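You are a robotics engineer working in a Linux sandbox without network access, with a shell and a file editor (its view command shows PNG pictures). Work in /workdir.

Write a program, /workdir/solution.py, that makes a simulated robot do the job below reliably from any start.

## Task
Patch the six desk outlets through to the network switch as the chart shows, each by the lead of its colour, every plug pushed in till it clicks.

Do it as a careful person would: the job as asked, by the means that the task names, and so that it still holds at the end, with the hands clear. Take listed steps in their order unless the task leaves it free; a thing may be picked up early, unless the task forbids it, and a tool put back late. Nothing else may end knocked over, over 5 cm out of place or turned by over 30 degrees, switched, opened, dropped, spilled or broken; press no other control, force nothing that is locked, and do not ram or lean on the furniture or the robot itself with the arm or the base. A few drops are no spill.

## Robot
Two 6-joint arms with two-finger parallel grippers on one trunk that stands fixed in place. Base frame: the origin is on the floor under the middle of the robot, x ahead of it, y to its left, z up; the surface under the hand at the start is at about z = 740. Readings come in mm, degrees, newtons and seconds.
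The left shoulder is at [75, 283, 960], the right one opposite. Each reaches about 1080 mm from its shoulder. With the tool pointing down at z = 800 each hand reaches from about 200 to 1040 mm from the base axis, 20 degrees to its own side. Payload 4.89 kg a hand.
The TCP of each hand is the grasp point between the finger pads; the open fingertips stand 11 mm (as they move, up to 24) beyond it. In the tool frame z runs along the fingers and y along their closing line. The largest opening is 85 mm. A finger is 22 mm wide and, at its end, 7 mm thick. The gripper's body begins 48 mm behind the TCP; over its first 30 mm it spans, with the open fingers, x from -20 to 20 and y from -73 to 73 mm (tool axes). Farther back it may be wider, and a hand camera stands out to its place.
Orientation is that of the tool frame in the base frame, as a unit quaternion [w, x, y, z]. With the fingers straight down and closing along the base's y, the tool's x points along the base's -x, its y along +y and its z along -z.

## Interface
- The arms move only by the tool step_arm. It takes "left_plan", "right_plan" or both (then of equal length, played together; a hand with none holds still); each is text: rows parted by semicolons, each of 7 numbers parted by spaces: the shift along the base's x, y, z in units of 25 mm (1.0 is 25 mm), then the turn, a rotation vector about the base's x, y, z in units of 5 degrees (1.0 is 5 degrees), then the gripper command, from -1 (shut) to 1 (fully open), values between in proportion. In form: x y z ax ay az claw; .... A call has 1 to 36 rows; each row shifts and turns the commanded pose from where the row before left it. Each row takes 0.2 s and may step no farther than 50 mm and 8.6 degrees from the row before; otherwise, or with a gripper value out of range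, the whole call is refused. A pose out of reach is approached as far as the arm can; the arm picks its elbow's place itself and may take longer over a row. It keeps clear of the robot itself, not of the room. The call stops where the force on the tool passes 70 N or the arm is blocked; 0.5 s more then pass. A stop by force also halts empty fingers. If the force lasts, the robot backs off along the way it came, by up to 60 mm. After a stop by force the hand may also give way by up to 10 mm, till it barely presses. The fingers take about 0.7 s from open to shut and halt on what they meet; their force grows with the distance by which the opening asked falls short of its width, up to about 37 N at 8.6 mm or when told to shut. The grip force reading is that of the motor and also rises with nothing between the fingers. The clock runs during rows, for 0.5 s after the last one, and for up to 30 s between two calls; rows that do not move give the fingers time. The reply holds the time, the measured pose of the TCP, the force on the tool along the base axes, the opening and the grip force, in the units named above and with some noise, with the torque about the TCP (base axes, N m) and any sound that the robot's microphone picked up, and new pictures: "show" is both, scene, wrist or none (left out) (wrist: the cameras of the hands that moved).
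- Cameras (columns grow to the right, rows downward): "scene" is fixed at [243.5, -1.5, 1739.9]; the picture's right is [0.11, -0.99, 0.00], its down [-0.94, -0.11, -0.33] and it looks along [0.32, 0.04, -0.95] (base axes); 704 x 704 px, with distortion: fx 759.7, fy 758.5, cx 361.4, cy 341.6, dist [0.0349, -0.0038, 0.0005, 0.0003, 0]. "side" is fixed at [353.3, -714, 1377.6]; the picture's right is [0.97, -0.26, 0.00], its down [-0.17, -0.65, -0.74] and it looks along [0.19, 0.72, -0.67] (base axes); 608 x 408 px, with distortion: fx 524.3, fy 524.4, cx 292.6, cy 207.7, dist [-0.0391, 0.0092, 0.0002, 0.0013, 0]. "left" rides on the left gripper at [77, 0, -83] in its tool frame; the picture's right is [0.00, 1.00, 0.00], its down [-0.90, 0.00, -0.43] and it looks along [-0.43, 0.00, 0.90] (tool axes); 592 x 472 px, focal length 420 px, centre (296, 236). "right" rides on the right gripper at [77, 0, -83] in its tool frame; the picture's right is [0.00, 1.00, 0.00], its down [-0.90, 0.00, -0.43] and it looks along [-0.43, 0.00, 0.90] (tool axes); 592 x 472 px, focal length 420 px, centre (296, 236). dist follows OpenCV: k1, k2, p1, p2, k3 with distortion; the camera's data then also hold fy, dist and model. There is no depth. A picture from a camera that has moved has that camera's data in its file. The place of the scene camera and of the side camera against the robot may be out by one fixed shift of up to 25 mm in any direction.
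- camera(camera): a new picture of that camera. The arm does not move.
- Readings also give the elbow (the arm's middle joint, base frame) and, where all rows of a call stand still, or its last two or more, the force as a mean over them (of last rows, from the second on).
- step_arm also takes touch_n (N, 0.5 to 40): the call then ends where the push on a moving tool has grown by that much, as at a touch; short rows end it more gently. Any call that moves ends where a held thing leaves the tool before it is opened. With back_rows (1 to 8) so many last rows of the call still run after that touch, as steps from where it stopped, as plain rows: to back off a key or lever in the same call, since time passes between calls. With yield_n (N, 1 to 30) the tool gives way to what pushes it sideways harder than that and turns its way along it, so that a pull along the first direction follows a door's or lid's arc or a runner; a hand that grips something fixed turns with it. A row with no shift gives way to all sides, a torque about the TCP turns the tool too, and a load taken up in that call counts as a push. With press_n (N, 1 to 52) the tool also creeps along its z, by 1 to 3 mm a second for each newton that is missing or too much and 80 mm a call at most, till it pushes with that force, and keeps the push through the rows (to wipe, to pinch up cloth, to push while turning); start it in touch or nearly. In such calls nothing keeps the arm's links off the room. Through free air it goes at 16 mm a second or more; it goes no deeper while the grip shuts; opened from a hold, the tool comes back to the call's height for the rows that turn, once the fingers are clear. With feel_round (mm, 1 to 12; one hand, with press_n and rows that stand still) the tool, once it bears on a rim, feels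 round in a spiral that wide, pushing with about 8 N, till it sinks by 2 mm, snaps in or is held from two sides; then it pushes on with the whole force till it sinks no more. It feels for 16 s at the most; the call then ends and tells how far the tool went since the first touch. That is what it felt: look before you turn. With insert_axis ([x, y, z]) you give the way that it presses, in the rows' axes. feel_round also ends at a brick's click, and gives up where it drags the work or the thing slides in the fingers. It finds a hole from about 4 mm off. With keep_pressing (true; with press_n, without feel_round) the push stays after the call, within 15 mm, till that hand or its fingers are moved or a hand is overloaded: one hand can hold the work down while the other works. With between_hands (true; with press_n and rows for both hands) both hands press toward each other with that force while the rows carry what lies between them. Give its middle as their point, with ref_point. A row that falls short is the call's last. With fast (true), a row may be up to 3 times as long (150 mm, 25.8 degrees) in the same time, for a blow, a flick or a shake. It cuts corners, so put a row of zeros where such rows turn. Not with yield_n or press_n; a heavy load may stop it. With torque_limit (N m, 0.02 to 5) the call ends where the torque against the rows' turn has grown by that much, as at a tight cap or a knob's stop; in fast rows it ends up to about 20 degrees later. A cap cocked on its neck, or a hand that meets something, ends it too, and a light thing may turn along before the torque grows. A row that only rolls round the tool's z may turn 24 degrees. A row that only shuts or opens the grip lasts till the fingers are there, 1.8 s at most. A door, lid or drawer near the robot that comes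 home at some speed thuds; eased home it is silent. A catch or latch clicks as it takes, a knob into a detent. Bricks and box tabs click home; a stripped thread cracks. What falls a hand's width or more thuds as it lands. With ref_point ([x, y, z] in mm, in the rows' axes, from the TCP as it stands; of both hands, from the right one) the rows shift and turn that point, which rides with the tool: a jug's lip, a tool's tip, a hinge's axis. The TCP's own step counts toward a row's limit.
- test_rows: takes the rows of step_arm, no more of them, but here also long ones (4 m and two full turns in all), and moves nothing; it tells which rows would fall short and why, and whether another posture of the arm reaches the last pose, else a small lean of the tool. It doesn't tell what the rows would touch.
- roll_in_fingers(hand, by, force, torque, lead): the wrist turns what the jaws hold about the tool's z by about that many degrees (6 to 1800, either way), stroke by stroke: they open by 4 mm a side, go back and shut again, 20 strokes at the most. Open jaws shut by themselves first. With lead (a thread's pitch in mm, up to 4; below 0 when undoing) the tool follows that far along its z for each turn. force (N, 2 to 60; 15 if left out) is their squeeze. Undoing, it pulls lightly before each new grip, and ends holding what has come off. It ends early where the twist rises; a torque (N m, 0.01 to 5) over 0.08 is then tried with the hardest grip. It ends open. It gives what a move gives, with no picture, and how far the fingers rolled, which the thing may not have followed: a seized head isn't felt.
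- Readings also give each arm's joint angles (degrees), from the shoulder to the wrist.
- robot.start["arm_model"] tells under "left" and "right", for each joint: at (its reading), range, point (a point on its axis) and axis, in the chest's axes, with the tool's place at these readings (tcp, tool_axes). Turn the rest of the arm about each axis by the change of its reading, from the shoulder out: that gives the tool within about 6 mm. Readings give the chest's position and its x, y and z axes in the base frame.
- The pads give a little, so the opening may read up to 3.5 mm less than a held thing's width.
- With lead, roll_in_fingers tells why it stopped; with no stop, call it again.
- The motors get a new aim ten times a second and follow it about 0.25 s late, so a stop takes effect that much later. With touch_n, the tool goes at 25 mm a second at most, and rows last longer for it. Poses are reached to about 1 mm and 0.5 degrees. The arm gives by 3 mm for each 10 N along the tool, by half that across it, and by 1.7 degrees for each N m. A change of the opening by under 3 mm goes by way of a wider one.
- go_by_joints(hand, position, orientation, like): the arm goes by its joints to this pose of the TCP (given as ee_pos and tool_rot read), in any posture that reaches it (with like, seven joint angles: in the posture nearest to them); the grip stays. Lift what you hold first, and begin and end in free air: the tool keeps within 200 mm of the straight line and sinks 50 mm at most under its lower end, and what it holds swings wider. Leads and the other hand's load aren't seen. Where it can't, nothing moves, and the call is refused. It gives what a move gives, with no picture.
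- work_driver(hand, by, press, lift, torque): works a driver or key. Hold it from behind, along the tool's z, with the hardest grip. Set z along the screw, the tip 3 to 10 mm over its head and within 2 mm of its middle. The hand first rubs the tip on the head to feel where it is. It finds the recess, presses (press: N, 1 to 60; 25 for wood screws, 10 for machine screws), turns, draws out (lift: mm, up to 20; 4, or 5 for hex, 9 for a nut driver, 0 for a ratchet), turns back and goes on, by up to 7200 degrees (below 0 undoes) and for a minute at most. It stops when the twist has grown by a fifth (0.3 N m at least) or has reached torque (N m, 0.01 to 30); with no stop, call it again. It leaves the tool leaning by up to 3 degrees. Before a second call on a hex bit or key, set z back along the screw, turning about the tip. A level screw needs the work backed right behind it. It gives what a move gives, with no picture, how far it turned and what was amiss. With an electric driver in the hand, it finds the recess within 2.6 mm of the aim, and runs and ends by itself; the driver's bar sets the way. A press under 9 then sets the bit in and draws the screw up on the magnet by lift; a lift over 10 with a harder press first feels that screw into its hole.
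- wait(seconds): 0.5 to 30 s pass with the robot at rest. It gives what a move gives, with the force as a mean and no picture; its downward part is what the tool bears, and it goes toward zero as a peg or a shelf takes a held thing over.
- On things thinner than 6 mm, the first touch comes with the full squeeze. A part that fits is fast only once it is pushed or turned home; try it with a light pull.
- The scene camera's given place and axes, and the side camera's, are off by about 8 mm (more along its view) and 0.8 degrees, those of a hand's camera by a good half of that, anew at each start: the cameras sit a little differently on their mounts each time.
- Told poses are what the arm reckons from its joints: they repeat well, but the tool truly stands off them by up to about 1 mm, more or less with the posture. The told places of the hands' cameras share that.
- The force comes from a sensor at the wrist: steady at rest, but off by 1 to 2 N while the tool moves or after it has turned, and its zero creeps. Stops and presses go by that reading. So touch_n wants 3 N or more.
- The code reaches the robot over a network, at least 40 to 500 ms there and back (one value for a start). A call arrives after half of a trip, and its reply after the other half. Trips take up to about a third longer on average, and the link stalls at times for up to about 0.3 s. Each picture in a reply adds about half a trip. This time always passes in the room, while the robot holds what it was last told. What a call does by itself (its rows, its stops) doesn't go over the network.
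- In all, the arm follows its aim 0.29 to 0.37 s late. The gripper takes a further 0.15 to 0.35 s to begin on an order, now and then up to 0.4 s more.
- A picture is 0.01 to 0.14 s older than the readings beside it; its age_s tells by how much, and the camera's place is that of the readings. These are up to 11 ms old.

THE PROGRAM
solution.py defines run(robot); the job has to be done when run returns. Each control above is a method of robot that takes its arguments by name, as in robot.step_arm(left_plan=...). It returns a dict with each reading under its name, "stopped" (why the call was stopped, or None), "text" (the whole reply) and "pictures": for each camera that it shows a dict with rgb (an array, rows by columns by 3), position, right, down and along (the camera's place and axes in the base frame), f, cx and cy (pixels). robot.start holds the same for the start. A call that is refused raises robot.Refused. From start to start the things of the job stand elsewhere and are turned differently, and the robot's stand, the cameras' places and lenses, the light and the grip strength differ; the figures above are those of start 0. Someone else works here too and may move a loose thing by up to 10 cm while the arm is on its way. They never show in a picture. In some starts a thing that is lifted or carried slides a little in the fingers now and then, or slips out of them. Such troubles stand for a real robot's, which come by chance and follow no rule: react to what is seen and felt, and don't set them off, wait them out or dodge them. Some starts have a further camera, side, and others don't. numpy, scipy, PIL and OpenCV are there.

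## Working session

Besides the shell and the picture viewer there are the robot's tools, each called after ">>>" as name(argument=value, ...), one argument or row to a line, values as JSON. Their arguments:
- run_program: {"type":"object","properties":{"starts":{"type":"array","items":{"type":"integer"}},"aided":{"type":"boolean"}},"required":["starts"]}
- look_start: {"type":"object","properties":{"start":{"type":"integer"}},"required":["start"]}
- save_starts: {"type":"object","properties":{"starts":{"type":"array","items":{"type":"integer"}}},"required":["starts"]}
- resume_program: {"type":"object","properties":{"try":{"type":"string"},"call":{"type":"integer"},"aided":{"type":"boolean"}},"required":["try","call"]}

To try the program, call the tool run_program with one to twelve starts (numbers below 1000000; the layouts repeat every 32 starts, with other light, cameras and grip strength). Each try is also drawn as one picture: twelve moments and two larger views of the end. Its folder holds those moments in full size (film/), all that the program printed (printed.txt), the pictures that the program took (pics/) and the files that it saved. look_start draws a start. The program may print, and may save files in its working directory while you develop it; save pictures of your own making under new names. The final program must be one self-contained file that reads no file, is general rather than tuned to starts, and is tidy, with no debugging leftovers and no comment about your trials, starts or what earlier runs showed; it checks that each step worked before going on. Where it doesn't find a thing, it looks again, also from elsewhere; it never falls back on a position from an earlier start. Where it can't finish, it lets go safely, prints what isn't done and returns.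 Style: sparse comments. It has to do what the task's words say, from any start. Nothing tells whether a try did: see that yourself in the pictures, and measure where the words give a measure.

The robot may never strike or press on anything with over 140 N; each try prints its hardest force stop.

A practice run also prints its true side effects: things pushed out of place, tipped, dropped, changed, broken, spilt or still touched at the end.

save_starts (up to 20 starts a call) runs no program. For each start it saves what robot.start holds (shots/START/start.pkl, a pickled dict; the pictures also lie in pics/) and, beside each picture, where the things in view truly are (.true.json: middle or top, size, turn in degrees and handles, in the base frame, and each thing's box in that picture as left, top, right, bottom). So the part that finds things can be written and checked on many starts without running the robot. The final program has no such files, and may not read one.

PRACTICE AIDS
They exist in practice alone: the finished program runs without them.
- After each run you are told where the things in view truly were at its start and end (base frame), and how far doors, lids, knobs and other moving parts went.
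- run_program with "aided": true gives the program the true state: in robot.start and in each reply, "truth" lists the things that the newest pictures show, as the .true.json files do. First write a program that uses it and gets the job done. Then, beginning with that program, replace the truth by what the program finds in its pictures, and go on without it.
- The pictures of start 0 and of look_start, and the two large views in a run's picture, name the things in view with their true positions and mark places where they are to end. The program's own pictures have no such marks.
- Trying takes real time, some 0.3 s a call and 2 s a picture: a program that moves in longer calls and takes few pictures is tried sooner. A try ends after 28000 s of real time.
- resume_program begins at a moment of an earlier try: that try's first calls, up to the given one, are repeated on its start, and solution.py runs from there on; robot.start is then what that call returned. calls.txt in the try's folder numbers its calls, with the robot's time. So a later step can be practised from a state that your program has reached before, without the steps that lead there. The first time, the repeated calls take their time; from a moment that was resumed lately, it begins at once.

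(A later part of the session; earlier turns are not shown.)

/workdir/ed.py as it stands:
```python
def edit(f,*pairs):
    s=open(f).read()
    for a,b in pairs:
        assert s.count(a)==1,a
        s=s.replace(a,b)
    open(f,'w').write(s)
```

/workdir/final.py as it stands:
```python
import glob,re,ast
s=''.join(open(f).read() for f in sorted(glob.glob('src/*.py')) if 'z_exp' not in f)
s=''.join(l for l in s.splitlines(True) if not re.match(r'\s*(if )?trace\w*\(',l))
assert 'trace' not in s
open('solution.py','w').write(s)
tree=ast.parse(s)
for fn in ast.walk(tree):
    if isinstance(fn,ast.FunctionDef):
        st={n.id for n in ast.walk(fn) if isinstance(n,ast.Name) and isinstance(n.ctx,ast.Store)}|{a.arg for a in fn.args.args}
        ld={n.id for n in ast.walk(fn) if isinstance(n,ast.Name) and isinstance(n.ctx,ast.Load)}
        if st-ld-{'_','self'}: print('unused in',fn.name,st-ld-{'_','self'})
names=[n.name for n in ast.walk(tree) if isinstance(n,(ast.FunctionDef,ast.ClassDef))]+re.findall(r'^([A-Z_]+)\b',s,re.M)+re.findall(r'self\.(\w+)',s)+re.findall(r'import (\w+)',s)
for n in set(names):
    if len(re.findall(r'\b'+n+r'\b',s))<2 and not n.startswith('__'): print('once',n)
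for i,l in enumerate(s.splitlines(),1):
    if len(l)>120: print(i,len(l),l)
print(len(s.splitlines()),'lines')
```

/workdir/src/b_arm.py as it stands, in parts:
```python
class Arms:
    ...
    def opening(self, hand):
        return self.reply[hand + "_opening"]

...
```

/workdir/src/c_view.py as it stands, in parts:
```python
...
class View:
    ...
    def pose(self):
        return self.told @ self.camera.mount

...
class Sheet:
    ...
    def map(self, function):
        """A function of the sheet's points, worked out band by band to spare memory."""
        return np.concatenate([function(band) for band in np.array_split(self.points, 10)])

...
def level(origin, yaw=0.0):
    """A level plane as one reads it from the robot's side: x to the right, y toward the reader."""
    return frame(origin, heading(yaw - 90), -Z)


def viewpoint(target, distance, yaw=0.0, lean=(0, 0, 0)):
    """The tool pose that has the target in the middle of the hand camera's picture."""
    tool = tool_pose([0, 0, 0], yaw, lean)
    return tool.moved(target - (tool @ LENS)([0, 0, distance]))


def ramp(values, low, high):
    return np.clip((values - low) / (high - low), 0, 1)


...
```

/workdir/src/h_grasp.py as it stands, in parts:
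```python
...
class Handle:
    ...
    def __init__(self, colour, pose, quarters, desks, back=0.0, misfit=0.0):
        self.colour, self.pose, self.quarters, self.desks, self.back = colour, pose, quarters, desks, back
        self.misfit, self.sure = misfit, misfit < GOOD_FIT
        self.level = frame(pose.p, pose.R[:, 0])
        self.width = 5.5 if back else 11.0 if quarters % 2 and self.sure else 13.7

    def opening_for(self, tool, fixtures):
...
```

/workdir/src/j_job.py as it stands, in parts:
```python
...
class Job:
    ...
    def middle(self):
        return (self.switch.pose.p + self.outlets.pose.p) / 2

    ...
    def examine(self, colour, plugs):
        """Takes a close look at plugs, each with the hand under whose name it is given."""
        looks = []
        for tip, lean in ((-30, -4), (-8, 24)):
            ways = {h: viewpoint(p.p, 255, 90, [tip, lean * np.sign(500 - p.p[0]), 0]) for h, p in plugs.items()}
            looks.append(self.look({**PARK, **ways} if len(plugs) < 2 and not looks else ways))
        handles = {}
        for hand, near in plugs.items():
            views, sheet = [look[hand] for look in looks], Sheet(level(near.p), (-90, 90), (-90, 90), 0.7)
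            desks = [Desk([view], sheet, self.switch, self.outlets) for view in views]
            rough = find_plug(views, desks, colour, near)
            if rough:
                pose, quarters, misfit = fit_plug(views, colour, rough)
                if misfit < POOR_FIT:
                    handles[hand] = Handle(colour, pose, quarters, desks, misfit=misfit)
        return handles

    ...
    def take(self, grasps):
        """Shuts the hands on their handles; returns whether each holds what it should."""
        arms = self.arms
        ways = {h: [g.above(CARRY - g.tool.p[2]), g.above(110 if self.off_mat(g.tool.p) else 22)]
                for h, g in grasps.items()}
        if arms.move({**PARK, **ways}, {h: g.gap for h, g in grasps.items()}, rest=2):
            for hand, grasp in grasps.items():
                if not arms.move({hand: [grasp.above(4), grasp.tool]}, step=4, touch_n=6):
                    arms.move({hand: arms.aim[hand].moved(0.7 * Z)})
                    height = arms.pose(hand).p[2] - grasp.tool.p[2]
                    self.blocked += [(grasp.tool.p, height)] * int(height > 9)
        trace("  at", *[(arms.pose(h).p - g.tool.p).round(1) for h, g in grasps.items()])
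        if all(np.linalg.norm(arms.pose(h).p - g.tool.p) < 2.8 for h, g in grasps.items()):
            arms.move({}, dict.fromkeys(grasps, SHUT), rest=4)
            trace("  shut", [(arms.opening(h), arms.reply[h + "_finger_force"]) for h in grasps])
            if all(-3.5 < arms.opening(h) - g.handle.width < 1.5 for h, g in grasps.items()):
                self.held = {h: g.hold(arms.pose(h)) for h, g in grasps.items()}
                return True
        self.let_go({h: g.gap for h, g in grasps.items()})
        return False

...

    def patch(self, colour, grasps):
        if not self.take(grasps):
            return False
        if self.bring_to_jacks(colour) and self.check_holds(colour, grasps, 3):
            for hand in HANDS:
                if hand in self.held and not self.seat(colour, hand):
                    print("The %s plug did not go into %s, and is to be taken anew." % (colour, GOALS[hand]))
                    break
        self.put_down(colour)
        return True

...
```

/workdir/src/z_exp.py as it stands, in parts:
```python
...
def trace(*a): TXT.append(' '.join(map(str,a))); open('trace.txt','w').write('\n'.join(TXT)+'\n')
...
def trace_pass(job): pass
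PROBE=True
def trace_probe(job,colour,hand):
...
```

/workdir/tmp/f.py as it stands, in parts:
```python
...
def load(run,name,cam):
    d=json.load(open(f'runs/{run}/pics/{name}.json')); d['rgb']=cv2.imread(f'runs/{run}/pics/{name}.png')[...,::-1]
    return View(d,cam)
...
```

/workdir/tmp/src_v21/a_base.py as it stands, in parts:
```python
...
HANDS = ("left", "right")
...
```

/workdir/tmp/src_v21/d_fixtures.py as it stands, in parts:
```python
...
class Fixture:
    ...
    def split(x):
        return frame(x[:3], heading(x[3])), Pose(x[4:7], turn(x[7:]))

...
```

>>> run_program(
  starts=[130,133,139,145,150],
)

```text
start 130: the program ran to its end; ended at 1582 s after 847 calls; force stops 8, the hardest at 70 N; side effects: none; picture: runs/038_start130/film.png
truly, at the start (base frame, mm): patch lead middle [645.0, 30.0, 744.0]; patch plug middle [604.0, 291.0, 745.0], turned -162.0 degrees; patch plug middle [687.0, -230.0, 746.0], turned 16.0 degrees; patch lead middle [446.0, -98.0, 744.0]; patch plug middle [425.0, 166.0, 745.0], turned -175.0 degrees; patch plug middle [468.0, -362.0, 746.0], turned 6.0 degrees; patch lead middle [662.0, -91.0, 743.0]; patch plug middle [658.0, 173.0, 745.0], turned -179.0 degrees; patch plug middle [667.0, -356.0, 745.0], turned 1.0 degrees; patch lead middle [565.0, -6.0, 743.0]; patch plug middle [572.0, 259.0, 745.0], turned 179.0 degrees; patch plug middle [559.0, -271.0, 745.0], turned -1.0 degrees; patch lead middle [603.0, -83.0, 745.0]; patch plug middle [688.0, 165.0, 746.0], turned 153.0 degrees; patch plug middle [564.0, -343.0, 745.0], turned -5.0 degrees; patch lead middle [487.0, -64.0, 743.0]
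truly, at the end (base frame, mm): patch lead middle [649.0, 41.0, 795.0]; patch plug middle [734.0, -97.0, 787.0], turned -94.0 degrees; patch plug middle [697.0, 165.0, 787.0], turned 88.0 degrees; patch lead middle [622.0, 48.0, 760.0]; patch plug middle [697.0, 216.0, 787.0], turned 90.0 degrees; patch plug middle [756.0, -135.0, 777.0], turned 55.0 degrees; patch lead middle [635.0, -41.0, 789.0]; patch plug middle [734.0, -167.0, 787.0], turned -90.0 degrees; patch plug middle [697.0, 86.0, 787.0], turned 93.0 degrees; patch lead middle [639.0, -22.0, 766.0]; patch plug middle [796.0, -183.0, 769.0], turned 57.0 degrees; patch plug middle [697.0, 139.0, 787.0], turned 87.0 degrees; patch lead middle [631.0, -96.0, 787.0]; patch plug middle [733.0, -237.0, 787.0], turned -93.0 degrees; patch plug middle [697.0, 34.0, 787.0], turned 90.0 degrees; patch lead middle [661.0, -75.0, 807.0]
The lead slipped out of the right hand.
The red plug did not go into its outlet, and is to be taken anew.
The lead slipped out of the right hand.
The yellow plug did not go into its outlet, and is to be taken anew.
The lead slipped out of the left hand.
The green plug did not go into the switch, and is to be taken anew.
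The lead slipped out of the right hand.
The blue plug did not go into its outlet, and is to be taken anew.
The lead slipped out of the right hand.
The orange plug did not go into its outlet, and is to be taken anew.
Not done: the yellow lead is not plugged into its outlet.
Not done: the blue lead is not plugged into its outlet.
END t=1582 {'snap': 10, 'pop': 0} {'yellow': {'right'}, 'blue': {'right'}}

start 133: the program ran to its end; ended at 1641 s after 740 calls; force stops 0; side effects: none; picture: runs/038_start133/film.png
truly, at the start (base frame, mm): patch lead middle [724.0, -74.0, 744.0]; patch plug middle [758.0, 189.0, 745.0], turned 173.0 degrees; patch plug middle [674.0, -333.0, 746.0], turned -21.0 degrees; patch lead middle [521.0, -148.0, 743.0]; patch plug middle [523.0, 117.0, 745.0], turned 180.0 degrees; patch plug middle [521.0, -413.0, 745.0], turned 0.0 degrees; patch lead middle [792.0, -72.0, 743.0]; patch plug middle [823.0, 190.0, 745.0], turned -180.0 degrees; patch plug middle [739.0, -330.0, 745.0], turned -9.0 degrees; patch lead middle [775.0, -199.0, 744.0]; patch plug middle [775.0, 66.0, 745.0], turned 178.0 degrees; patch plug middle [782.0, -464.0, 745.0], turned 0.0 degrees; patch lead middle [702.0, -172.0, 743.0]; patch plug middle [711.0, 93.0, 745.0], turned 178.0 degrees; patch plug middle [693.0, -436.0, 745.0], turned -4.0 degrees; patch lead middle [624.0, -199.0, 743.0]
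truly, at the end (base frame, mm): patch lead middle [732.0, -80.0, 762.0]; patch plug middle [899.0, -208.0, 767.0], turned 56.0 degrees; patch plug middle [797.0, 65.0, 787.0], turned 88.0 degrees; patch lead middle [723.0, -48.0, 765.0]; patch plug middle [797.0, 116.0, 787.0], turned 90.0 degrees; patch plug middle [855.0, -240.0, 775.0], turned 46.0 degrees; patch lead middle [735.0, -160.0, 761.0]; patch plug middle [901.0, -286.0, 765.0], turned 55.0 degrees; patch plug middle [797.0, -14.0, 787.0], turned 92.0 degrees; patch lead middle [752.0, -129.0, 798.0]; patch plug middle [834.0, -302.0, 787.0], turned -89.0 degrees; patch plug middle [797.0, 39.0, 787.0], turned 88.0 degrees; patch lead middle [734.0, -195.0, 790.0]; patch plug middle [834.0, -337.0, 787.0], turned -89.0 degrees; patch plug middle [797.0, -66.0, 787.0], turned 90.0 degrees; patch lead middle [611.0, -156.0, 752.0]
The lead slipped out of the right hand.
The red plug did not go into its outlet, and is to be taken anew.
The lead slipped out of the right hand.
The yellow plug did not go into its outlet, and is to be taken anew.
The lead slipped out of the right hand.
The green plug did not go into its outlet, and is to be taken anew.
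The lead slipped out of the right hand.
The blue plug did not go into its outlet, and is to be taken anew.
The lead slipped out of the left hand.
The purple plug did not go into the switch, and is to be taken anew.
END t=1641 {'snap': 7, 'pop': 0} {'red': {'right'}, 'yellow': {'right'}, 'green': {'right'}, 'purple': {'right', 'left'}}

start 139: the program ran to its end; ended at 1622 s after 819 calls; force stops 1, the hardest at 70 N; side effects: none; picture: runs/038_start139/film.png
truly, at the start (base frame, mm): patch lead middle [653.0, -50.0, 743.0]; patch plug middle [631.0, 214.0, 745.0], turned -175.0 degrees; patch plug middle [675.0, -314.0, 745.0], turned 5.0 degrees; patch lead middle [462.0, -36.0, 743.0]; patch plug middle [516.0, 224.0, 745.0], turned 168.0 degrees; patch plug middle [408.0, -295.0, 745.0], turned -12.0 degrees; patch lead middle [696.0, 63.0, 743.0]; patch plug middle [693.0, 328.0, 745.0], turned -179.0 degrees; patch plug middle [700.0, -202.0, 745.0], turned 1.0 degrees; patch lead middle [610.0, -10.0, 743.0]; patch plug middle [596.0, 254.0, 745.0], turned -177.0 degrees; patch plug middle [624.0, -275.0, 745.0], turned 3.0 degrees; patch lead middle [666.0, 9.0, 743.0]; patch plug middle [645.0, 273.0, 745.0], turned -176.0 degrees; patch plug middle [686.0, -255.0, 745.0], turned 4.0 degrees; patch lead middle [576.0, 1.0, 743.0]
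truly, at the end (base frame, mm): patch lead middle [689.0, 55.0, 763.0]; patch plug middle [823.0, -138.0, 779.0], turned 29.0 degrees; patch plug middle [747.0, 214.0, 787.0], turned 88.0 degrees; patch lead middle [672.0, 93.0, 766.0]; patch plug middle [747.0, 266.0, 787.0], turned 90.0 degrees; patch plug middle [800.0, -96.0, 791.0], turned 59.0 degrees; patch lead middle [684.0, 11.0, 790.0]; patch plug middle [783.0, -118.0, 787.0], turned -90.0 degrees; patch plug middle [747.0, 135.0, 787.0], turned 94.0 degrees; patch lead middle [667.0, 27.0, 762.0]; patch plug middle [804.0, -146.0, 777.0], turned 60.0 degrees; patch plug middle [747.0, 189.0, 787.0], turned 87.0 degrees; patch lead middle [681.0, -45.0, 785.0]; patch plug middle [783.0, -188.0, 787.0], turned -89.0 degrees; patch plug middle [747.0, 84.0, 787.0], turned 91.0 degrees; patch lead middle [687.0, -11.0, 772.0]
The lead slipped out of the right hand.
The red plug did not go into its outlet, and is to be taken anew.
The lead slipped out of the right hand.
The yellow plug did not go into its outlet, and is to be taken anew.
The lead slipped out of the right hand.
The blue plug did not go into its outlet, and is to be taken anew.
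The lead slipped out of the left hand.
The orange plug did not go into the switch, and is to be taken anew.
The lead slipped out of the right hand.
The purple plug did not go into its outlet, and is to be taken anew.
END t=1622 {'snap': 8, 'pop': 0} {'red': {'right'}, 'yellow': {'right'}, 'blue': {'right'}, 'purple': {'right'}}

start 145: the program ran to its end; ended at 1560 s after 815 calls; force stops 0; side effects: none; picture: runs/038_start145/film.png
truly, at the start (base frame, mm): patch lead middle [631.0, -38.0, 743.0]; patch plug middle [631.0, 227.0, 745.0], turned -180.0 degrees; patch plug middle [631.0, -303.0, 745.0], turned 0.0 degrees; patch lead middle [485.0, -72.0, 743.0]; patch plug middle [491.0, 194.0, 745.0], turned 179.0 degrees; patch plug middle [481.0, -336.0, 745.0], turned -1.0 degrees; patch lead middle [728.0, -28.0, 743.0]; patch plug middle [740.0, 237.0, 745.0], turned 178.0 degrees; patch plug middle [716.0, -293.0, 745.0], turned -3.0 degrees; patch lead middle [588.0, -93.0, 743.0]; patch plug middle [598.0, 172.0, 745.0], turned 178.0 degrees; patch plug middle [578.0, -358.0, 745.0], turned -1.0 degrees; patch lead middle [689.0, -99.0, 743.0]; patch plug middle [732.0, 162.0, 750.0], turned 172.0 degrees; patch plug middle [642.0, -360.0, 745.0], turned -10.0 degrees; patch lead middle [513.0, 1.0, 744.0]
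truly, at the end (base frame, mm): patch lead middle [698.0, 38.0, 797.0]; patch plug middle [747.0, 164.0, 787.0], turned 88.0 degrees; patch plug middle [784.0, -97.0, 787.0], turned -94.0 degrees; patch lead middle [680.0, 41.0, 762.0]; patch plug middle [813.0, -148.0, 783.0], turned 46.0 degrees; patch plug middle [747.0, 216.0, 787.0], turned 91.0 degrees; patch lead middle [686.0, -36.0, 787.0]; patch plug middle [746.0, 85.0, 786.0], turned 95.0 degrees; patch plug middle [784.0, -167.0, 787.0], turned -91.0 degrees; patch lead middle [669.0, -24.0, 760.0]; patch plug middle [806.0, -198.0, 778.0], turned 59.0 degrees; patch plug middle [747.0, 139.0, 787.0], turned 85.0 degrees; patch lead middle [684.0, -96.0, 789.0]; patch plug middle [784.0, -237.0, 787.0], turned -90.0 degrees; patch plug middle [747.0, 34.0, 787.0], turned 90.0 degrees; patch lead middle [717.0, -83.0, 811.0]
The lead slipped out of the right hand.
The red plug did not go into its outlet, and is to be taken anew.
The lead slipped out of the right hand.
The lead slipped out of the right hand.
The lead slipped out of the right hand.
The lead slipped out of the right hand.
The yellow plug did not go into its outlet, and is to be taken anew.
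The lead slipped out of the left hand.
The green plug did not go into the switch, and is to be taken anew.
The lead slipped out of the right hand.
The blue plug did not go into its outlet, and is to be taken anew.
The lead slipped out of the right hand.
The orange plug did not go into its outlet, and is to be taken anew.
Not done: the yellow lead is not plugged into its outlet.
Not done: the blue lead is not plugged into its outlet.
END t=1560 {'snap': 10, 'pop': 0} {'yellow': {'right'}, 'blue': {'right'}}

start 150: the program ran to its end; ended at 1611 s after 748 calls; force stops 0; side effects: none; picture: runs/038_start150/film.png
truly, at the start (base frame, mm): patch lead middle [726.0, -133.0, 743.0]; patch plug middle [690.0, 124.0, 745.0], turned 175.0 degrees; patch plug middle [755.0, -391.0, 745.0], turned 2.0 degrees; patch lead middle [536.0, -52.0, 744.0]; patch plug middle [541.0, 213.0, 745.0], turned -174.0 degrees; patch plug middle [552.0, -313.0, 745.0], turned 14.0 degrees; patch lead middle [795.0, -126.0, 743.0]; patch plug middle [795.0, 139.0, 745.0], turned -180.0 degrees; patch plug middle [796.0, -391.0, 745.0], turned 0.0 degrees; patch lead middle [668.0, -95.0, 743.0]; patch plug middle [652.0, 169.0, 745.0], turned -177.0 degrees; patch plug middle [684.0, -360.0, 745.0], turned 3.0 degrees; patch lead middle [711.0, -73.0, 744.0]; patch plug middle [714.0, 191.0, 745.0], turned -178.0 degrees; patch plug middle [714.0, -337.0, 745.0], turned 5.0 degrees; patch lead middle [550.0, -153.0, 743.0]
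truly, at the end (base frame, mm): patch lead middle [735.0, -8.0, 790.0]; patch plug middle [834.0, -147.0, 787.0], turned -90.0 degrees; patch plug middle [797.0, 114.0, 787.0], turned 88.0 degrees; patch lead middle [718.0, 2.0, 764.0]; patch plug middle [797.0, 166.0, 787.0], turned 90.0 degrees; patch plug middle [854.0, -176.0, 777.0], turned 58.0 degrees; patch lead middle [717.0, -94.0, 761.0]; patch plug middle [879.0, -201.0, 778.0], turned 64.0 degrees; patch plug middle [797.0, 35.0, 787.0], turned 94.0 degrees; patch lead middle [752.0, -78.0, 802.0]; patch plug middle [797.0, 89.0, 787.0], turned 86.0 degrees; patch plug middle [833.0, -252.0, 787.0], turned -90.0 degrees; patch lead middle [732.0, -160.0, 763.0]; patch plug middle [797.0, -16.0, 787.0], turned 90.0 degrees; patch plug middle [893.0, -303.0, 770.0], turned 53.0 degrees; patch lead middle [692.0, -104.0, 757.0]
The lead slipped out of the right hand.
The yellow plug did not go into its outlet, and is to be taken anew.
The lead slipped out of the right hand.
The green plug did not go into its outlet, and is to be taken anew.
The lead slipped out of the right hand.
The lead slipped out of the left hand.
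The blue plug did not go into the switch, and is to be taken anew.
The lead slipped out of the right hand.
The orange plug did not go into its outlet, and is to be taken anew.
The lead slipped out of the right hand.
The purple plug did not go into its outlet, and is to be taken anew.
END t=1611 {'snap': 8, 'pop': 0} {'orange': {'right'}, 'yellow': {'right'}, 'green': {'right'}, 'purple': {'right'}}
```

```bash
cd /workdir && cat > tmp/rec.py <<'E'
import sys,re
for run in sys.argv[1:]:
    print('==',run); blocks=[]; cur=None
    for l in open(f'runs/{run}/trace.txt'):
        l=l.rstrip()
        if l.startswith('--- call'): cur=[l.split()[-1]]; blocks.append(cur)
        elif cur is not None: cur.append(l)
    last=None; rep=0
    for b in blocks:
        if len(b)>1 and "['left', 'right']" in b[1] and not any('!' in x for x in b): continue
        t=' '.join(re.sub(r'\s+',' ',x) for x in b[1:] if not re.match(r'  (push|in hand|seated|jack)',x))
        t=re.sub(r"\[\d+, \d+, \d+, \d+\]",lambda m:'c%d'%min(map(int,re.findall(r'\d+',m.group(0)))),t)
        t=re.sub(r"t=\d+ |fit \w+ |\.\d(?=[ \]])",'',t)
        key=re.sub(r'[-\d\. ]+','',t)
        if key==last: rep+=1; continue
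        if rep: print('     x%d more'%rep)
        rep=0; last=key; print(b[0],t[:250])
    if rep: print('     x%d more'%rep)
E
python3 tmp/rec.py 038_start130 038_start133 038_start145
```

```text
== 038_start130
66 red ['right']  [ 771 -155 777. -49 0 22] c30  relay right [ 772. -155. 777.] back 0 q 0 z 797 27 0  at [-0 -0 0]  shut [(14.1, 37.5)]
85 red ['right']  [367 -69 746 -93 0 16] c19  at [-0 -0 -0]  shut [(14.1, 37.2)]
147 yellow ['right']  [ 760 -140 776 -41 2 22] c64
     x7 more
401 blue ['right']  ! call 407 stopped in row 14 (right hand): the force on the tool passed its limit at 70 N (the readings are from after the stop); the commanded pose is now the measured one []  [ 801 -186 767. -28 9 25] c28
410 blue ['right']  [ 801 -186 767 -27 10 25] c29
     x2 more
434 blue ['right']  ! call 440 stopped in row 16 (right hand): the force on the tool passed its limit at 70 N (the readings are from after the stop); the commanded pose is now the measured one []  [ 801 -186 767 -27 10 25] c30
     x2 more
516 orange ['right'] o562  [ 775 -231 777 -24 5 44] c100 0 47  relay right [ 776. -231. 777.] back 0 q 0 z 798 27 0  at [-0 0 -0]  shut [(15.5, 38.2)]
531 orange ['right'] y556  [ 776 -230 777 -22 5 -41. ] c93 1 46  relay right [ 776. -230. 777.] back 0 q 1 z 798 25 0  at [-0 -0 0. ]  shut [(15.5, 38.1)]
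546 orange ['right']  [ 776 -231 777 -22. 5 -39. ] c93 1 48  relay right [ 776. -231. 778.] back 0 q 1 z 798 25 0  at [-0. -0 0]  shut [(15.5, 38.2)]
561 orange ['right'] o562  [ 776 -233 776 -21 0 36] c115 0 41  relay right [ 776. -234. 777.] back 0 q 0 z 799 27 0  at [-0 -0 0]  ! call 573 stopped in row 3 (right hand): the held thing left the tool; the commanded pose is now the measured one []  shut
576 orange ['right'] y556  [ 773 -240. 777 -23 0 36] c110 0 39  relay right [ 774. -240. 777.] back 0 q 0 z 800 27 0  at [-0 -0 0]  shut [(0.0, 28.0)]
591 orange ['right'] o556  [ 774 -243 776 -31 0 32] c121 0 41  relay right [ 774. -244. 777.] back 0 q 0 z 799 27 0  at [ 0. 0 -0]  shut [(14.1, 38.0)]
610 orange ['right']  [ 369 -199 746 -92 0 3] c17  at [-0 0 0]  shut [(13.7, 38.1)]
697 yellow ['right']  [ 761 -138 776 -34. 3 23] c105 0 105
705 yellow ['right'] y558
713 yellow ['right']
721 yellow ['right']  [ 761 -138 776 -33 3 23. ] c112 0 112
729 yellow ['right'] y558
737 yellow ['right']
745 yellow ['right']  [ 761 -138 776 -34. 3. 22] c105 0 105
753 yellow ['right'] y556
761 yellow ['right']
769 blue ['right']  [ 801 -186 767 -27 10 26] c30
777 blue ['right'] y560  [ 801 -186. 767 -27 10 26] c30
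785 blue ['right']  [ 801 -186. 767 -27 10 26] c31
793 blue ['right']  ! call 799 stopped in row 15 (right hand): the force on the tool passed its limit at 70 N (the readings are from after the stop); the commanded pose is now the measured one []  [ 801 -186 767 -27 10 26] c29
802 blue ['right'] y556  ! call 808 stopped in row 16 (right hand): the force on the tool passed its limit at 70 N (the readings are from after the stop); the commanded pose is now the measured one []  [ 801 -186 767 -27 10 26] c28
811 blue ['right']  [ 801 -185 767 -27 10 26] c29
     x1 more
827 blue ['right'] y558  ! call 833 stopped in row 16 (right hand): the force on the tool passed its limit at 70 N (the readings are from after the stop); the commanded pose is now the measured one []  [ 801 -185 766 -27 10 26] c29
836 blue ['right']  ! call 842 stopped in row 16 (right hand): the force on the tool passed its limit at 70 N (the readings are from after the stop); the commanded pose is now the measured one []  [ 801 -186 767 -27 10 26] c29 END {'snap': 10, 'pop': 0} 
== 038_start133
69 red ['right']  ! test 76 right hand would fall short: row 15, 16 (row 15: joint 3 at its end (1 is at the shoulder); short by 9 mm and 1 degrees; no clear posture reaches  [ 899. -222 767 -36 10 34] c79 0 30
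79 red ['right'] r566  ! test 86 right hand would fall short: row 16, 17 (row 16: joint 3 at its end (1 is at the shoulder); short by 29 mm and 4 degrees; no clear posture reaches  [ 899. -223. 767 -36 11 34] c32
89 red ['right']  ! test 96 right hand would fall short: row 15, 16 (row 15: joint 3 at its end (1 is at the shoulder); short by 9 mm and 1 degrees; no clear posture reaches  [ 899. -222 767 -36 11 35. ] c81 0 32
     x1 more
109 red ['right'] r566  ! test 116 right hand would fall short: row 16, 17 (row 16: joint 3 at its end (1 is at the shoulder); short by 26 mm and 4 degrees; no clear posture reaches  [ 898 -222 766 -36 11. 35] c33
119 red ['right']  ! test 126 right hand would fall short: row 15, 16 (row 15: joint 3 at its end (1 is at the shoulder); short by 10 mm and 1 degrees; no clear posture reaches  [ 899. -222 766. -36 10 34] c82 0 31
     x1 more
139 yellow ['left', 'right'] r566 b530  [504 122 744 101 0 -1] c17  [ 520 -419 745 -89 1 1] c17  at [ 0 -0 0] [ 0 0 -0]  shut [(13.7, 36.2), (13.7, 35.4)]  ! call 169 None ['heard: thud']  DROPPED yellow right 0  lost right
174 yellow ['right'] r556 y556  [ 860 -243 776 -45 0 16] c57  patch grasp right None False
184 yellow ['right']  [ 860 -243 776 -45 0 16] c57  patch grasp right None False
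194 yellow ['right'] r570 y562  ! test 201 right hand would fall short: row 16 (row 16: joint 3 at its end (1 is at the shoulder); short by 4 mm and 1 degrees; no clear posture reaches the  [ 860 -243 775 -44 5 16] c71 0 70
205 yellow ['right'] y556  [ 860 -243 776 -45 0 16] c58
215 yellow ['right']  [ 860 -243 776 -45 0 16] c61
225 yellow ['right'] r572 y560 b530  ! test 232 right hand would fall short: row 16 (row 16: joint 3 at its end (1 is at the shoulder); short by 5 mm and 1 degrees; no clear posture reaches the  [ 860 -243 775 -44 5. 16] c66
236 yellow ['right'] r556 y556  [ 860 -243 776 -45. 0 17] c62
246 yellow ['right']  [ 860 -243 776 -45 0 16] c60
256 green ['left', 'right'] buried r570 y560 b530  [824. 196 745 90 -1 -1] c18  [ 737 -336 744 -98 1 1] c16  relay left [824. 196. 745.] back 0 q 0 z 764 27 0  at [-0 -0 0. ]  shut [(13.7, 35.7)]  ! call 275 None []  ! call 276 None []  ! test 280 left h
317 green ['right']  ! test 324 right hand would fall short: row 16 (row 16: joint 3 at its end (1 is at the shoulder); short by 20 mm and 3 degrees; no clear posture reaches the  [ 903 -296 763 -33. 15 35] c28  [ 643 -518. 757 11 13. 22] c452 3 451  [ 6
336 green ['right'] r572 y560  ! test 343 right hand would fall short: row 16 (row 16: joint 3 at its end (1 is at the shoulder); short by 21 mm and 3 degrees; no clear posture reaches the  [ 903 -296 763 -32 16 35] c31  [ 697. -628 751 -73 21 -26] c323 
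     x1 more
378 green ['right']  ! test 385 right hand would fall short: row 16 (row 16: joint 3 at its end (1 is at the shoulder); short by 21 mm and 3 degrees; no clear posture reaches the  [ 903 -296 763 -32 16 35. ] c30  [ 645 -518 759. 10 7. 20] c450 3 444  [ 6
401 green ['right'] r568 y560  ! test 408 right hand would fall short: row 16 (row 16: joint 3 at its end (1 is at the shoulder); short by 20 mm and 3 degrees; no clear posture reaches the  [ 904. -296 763 -33. 16 35. ] c29  [ 696 -628 751 -73 23. -25] c
416 green ['right'] r558 y558  ! test 423 right hand would fall short: row 16 (row 16: joint 3 at its end (1 is at the shoulder); short by 20 mm and 3 degrees; no clear posture reaches the  [ 904 -296 763 -32 16 35] c32
442 green ['right'] r556 y556  ! test 449 right hand would fall short: row 16 (row 16: joint 3 at its end (1 is at the shoulder); short by 20 mm and 3 degrees; no clear posture reaches the  [ 903 -296 763 -32 16 35] c31  [ 645 -518. 755 10 11 22] c428 3 
515 blue ['right']  [ 879 -296 777 -31 7 29] c137 0 44  relay right [ 879. -297. 778.] back 0 q 0 z 798 27 0  at [ 0 -0 -0]  shut [(16.1, 35.6)]
532 blue ['right'] r570 y562  ! test 539 right hand would fall short: row 16 (row 16: joint 3 at its end (1 is at the shoulder); short by 4 mm and 0 degrees; no clear posture reaches the  [ 878 -297 777 -31 8 28] c44  relay right [ 879. -297. 778.] back 
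550 blue ['right'] r556 y556  [ 878 -297 777 -32. 5 32] c125 0 44  relay right [ 879. -298. 778.] back 0 q 0 z 798 27 0  at [-0 0 -0]  shut [(16.1, 36.2)]
567 blue ['right']  [ 878 -298 778 -31 4 32] c128 0 45  relay right [ 878. -298. 778.] back 0 q 0 z 799 27 0  at [-0 -0 0]  shut [(14.4, 35.8)]
588 blue ['right'] r574 y562  [ 516 -251 745 -87 1 1] c16  at [ 0. -0 -0]  shut [(13.7, 35.5)]
680 purple ['left', 'right'] r574 y560 g234  [597 71 744 95 -0 -1. ] c14  [ 651 -469 745. -82 3 3. ] c32  patch grasp left 27 True  relay left [597. 71. 745.] back 0 q 0 z 764 27 0  at [-0 -0 -0]  shut [(13.7, 35.8)]  ! call 699 None []  ! call 700 None 
740 END {'snap': 7, 'pop': 0} {'red': {'right'}, 'yellow': {'right'}, 'green': {'right'}, 'purple': {'right', 'left'}}
== 038_start145
45 red ['right']  ! test 50 right hand would fall short: row 15 (row 15: joint 3 at its end (1 is at the shoulder); short by 26 mm and 4 degrees; no clear posture reaches the  [ 834 -154. 775 -46 11 39. ] c116 0 37  relay right [ 835. -154. 776.] back 0
     x1 more
75 red ['right']  ! test 80 right hand would fall short: row 15 (row 15: joint 3 at its end (1 is at the shoulder); short by 26 mm and 4 degrees; no clear posture reaches the  [ 833 -156 776 -42. 4 32] c35  relay right [ 833. -156. 777.] back 0 q 0 z 80
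90 red ['right']  [ 515. -269 746. -128 1. 7] c15  at [0. 0 0. ]  shut [(13.7, 43.3)]
178 yellow ['right']  ! test 183 right hand would fall short: row 14 (row 14: joint 3 at its end (1 is at the shoulder); short by 14 mm and 2 degrees; no clear posture reaches the  [ 819 -153 780 -46 4 31] c39  relay right [ 819. -153. 780.] back 0 q 0 z
     x1 more
210 yellow ['right'] y560  ! test 215 right hand would fall short: row 15 (row 15: joint 3 at its end (1 is at the shoulder); short by 20 mm and 3 degrees; no clear posture reaches the  [ 819 -153 780 -46 2. 31. ] c38  relay right [ 819. -154. 781.] back
     x1 more
242 yellow ['right']  ! test 247 right hand would fall short: row 14 (row 14: joint 3 at its end (1 is at the shoulder); short by 14 mm and 2 degrees; no clear posture reaches the  [ 819 -153 780 -46 1 30] c37  relay right [ 819. -153. 781.] back 0 q 0 z
258 yellow ['right'] y560  ! test 263 right hand would fall short: row 15 (row 15: joint 3 at its end (1 is at the shoulder); short by 20 mm and 3 degrees; no clear posture reaches the  [ 819 -152 780. -46. 4 30] c39  relay right [ 819. -153. 780.] back 
274 yellow ['right']  ! test 279 right hand would fall short: row 14 (row 14: joint 3 at its end (1 is at the shoulder); short by 12 mm and 2 degrees; no clear posture reaches the  [ 816 -155 780 -49 2 31] c42
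484 blue ['right'] y560  [ 811 -205 777 -35 0 25] c43
     x6 more
596 orange ['right'] y560  [ 832. -228 777 -22 6 -41] c97 1 43  relay right [ 832. -229. 777.] back 0 q 1 z 798 25 0  at [-0. 0. 0]  shut [(15.5, 44.2)]
611 orange ['right'] o556 y558  [ 832 -227 776 -21 6 -40] c98 1 43  relay right [ 832. -228. 777.] back 0 q 1 z 798 21 0  at [ 0 -0 0]  shut [(15.5, 43.8)]
626 orange ['right'] y562  [ 832 -227 777 -20 6 -39] c95 1 44  relay right [ 832. -227. 778.] back 0 q 1 z 798 25 0  at [ 0 0 -0]  shut [(15.5, 43.9)]
     x1 more
656 orange ['right'] o556 y558  [ 832 -227. 777 -20 6 -39] c92 1 46  relay right [ 833. -227. 777.] back 0 q 1 z 801 25 0  at [-0. 0. -0]  shut [(11.5, 44.5)]
675 orange ['right'] y562  [ 519 -301 744 -89 0 1] c13  at [-0. 0 -0]  shut [(13.7, 43.9)]
741 yellow ['right'] y560
     x1 more
749 yellow ['right'] y564 b470
753 yellow ['right'] y560
     x1 more
761 yellow ['right'] y564 b468
765 yellow ['right'] y560
     x1 more
773 yellow ['right'] y564 b470
777 blue ['right'] y558
     x1 more
785 blue ['right'] y564 b472
789 blue ['right'] y560
     x1 more
797 blue ['right'] y562 b470
801 blue ['right'] y560
     x1 more
809 blue ['right'] y564 b472 END {'snap': 10, 'pop': 0} {'yellow': {'right'}, 'blue': {'right'}}
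```

```bash
cd /workdir && sed -i 's/^PROBE=True/PROBE=False/' src/z_exp.py && python3 - <<'E'
import glob,re,collections
C=collections.Counter(); n=0; half=[]
for d in sorted(glob.glob('runs/0[23]*_start*')):
    if d[5:8] in('036','038') or int(d[5:8])<22: continue
    try: L=open(d+'/trace.txt').read().splitlines()
    except Exception: continue
    n+=1
    L=[l for l in L if not l.startswith('  ! ')]
    for i,l in enumerate(L):
        if l.startswith('  lost'):
            prev=L[i-1].split()
            C[(l.split()[1],prev[0]+(' '+prev[1] if prev[0]=='push' else '')+(' relay' if any('relay' in x for x in L[i-4:i]) else ''))]+=1
    h=collections.Counter(m.group(1) for l in L for m in [re.match(r"t=\d+ \w+ \['(\w+)'\]",l)] if m)
    if h: half.append((d[5:],dict(h)))
print(n,C); print(half)
E
python3 - <<'E'
import json,glob
for s in (0,1,5,6):
    f=glob.glob(f'/workdir/shots/{s}/**/*scene.true.json',recursive=True)
    if f:
        T=json.load(open(f[0])); T=T if isinstance(T,list) else T.get('things',T)
        print(s,[(t.get('name'),t.get('middle') or t.get('top'),t.get('size')) for t in T if 'patch p' not in t.get('name','') and 'lead' not in t.get('name','')][:8])
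E
```

```text
56 Counter({('right', 'shut'): 13, ('left', 'shut relay'): 4, ('right', 'push right'): 4, ('left', 'shut'): 3})
[('027_start54', {'right': 16}), ('027_start58', {'right': 1}), ('027_start78', {'right': 16}), ('030_start76', {'right': 17}), ('035_start37', {'right': 2}), ('035_start55', {'right': 17}), ('037_start37', {'right': 1}), ('037_start55', {'right': 1}), ('037_start81', {'right': 1})]
0 []
1 []
5 []
6 []
```

```bash
cd /workdir && ls runs/038_start130/pics | grep right.png | sort -n | awk -F_ '$1>425 && $1<450' | tr '\n' ' '; ls runs/038_start130/film | tail -4; python3 - <<'E'
import cv2
im=cv2.imread('runs/038_start130/film.png'); print(im.shape)
h=im.shape[0]; cv2.imwrite('tmp/a.png',cv2.resize(im[int(h*0.55):],None,fx=0.75,fy=0.75,interpolation=cv2.INTER_AREA))
E
```

```text
432_right.png 08_907s.png
09_1120s.png
10_1309s.png
11_1582s.png
(1000, 1280, 3)
```

View /workdir/tmp/a.png

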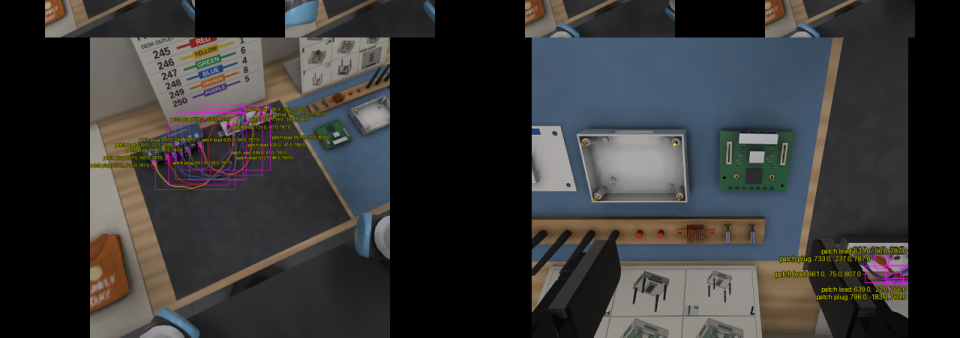

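```bash
cd /workdir && python3 - <<'E'
from ed import edit
edit('src/j_job.py',
('''        for tip, lean in ((-30, -4), (-8, 24)):
            ways = {h: viewpoint(p.p, 255, 90, [tip, lean * np.sign(500 - p.p[0]), 0]) for h, p in plugs.items()}
''','''        shy = {h: 20 * ramp(p.p[0] - self.middle[0], 20, 100) for h, p in plugs.items()}
        for tip, lean, share in ((-30, -4, 1), (-8, 24, 0.5)):
            ways = {h: viewpoint(p.p, 255, 90, [tip, (lean + share * shy[h]) * np.sign(500 - p.p[0]), 0])
                    for h, p in plugs.items()}
'''),
('"""Takes a close look at plugs, each with the hand under whose name it is given."""','"""Takes a close look at plugs, each with the hand under whose name it is given, shying from the chart."""'),
('''    def patch(self, colour, grasps):
''','''    def patch(self, colour, grasps):
        """The outlet comes first: should its plug get away, the other hand can still draw it into the open."""
'''),
('''            for hand in HANDS:
                if hand in self.held and not self.seat''','''            for hand in ("right", "left"):
                if hand in self.held and not self.seat'''),
("if all(-3.5 < arms.opening(h) - g.handle.width < 1.5 for h, g in grasps.items()):","if all(abs(arms.opening(h) + 1 - g.handle.width) < g.handle.doubt for h, g in grasps.items()):"),
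)
edit('src/h_grasp.py',
('''        self.width = 5.5 if back else 11.0 if quarters % 2 and self.sure else 13.7
''','''        square = self.sure and np.abs(self.level.R[:, 2] @ pose.R).max() > 0.94
        self.width = 5.5 if back else 11.0 if quarters % 2 and square else 13.7
        self.doubt = 2.5 if square else 4.0
'''))
E
./build.sh; python3 final.py
```

```text
1408 solution.py
once numpy
1308 lines
```

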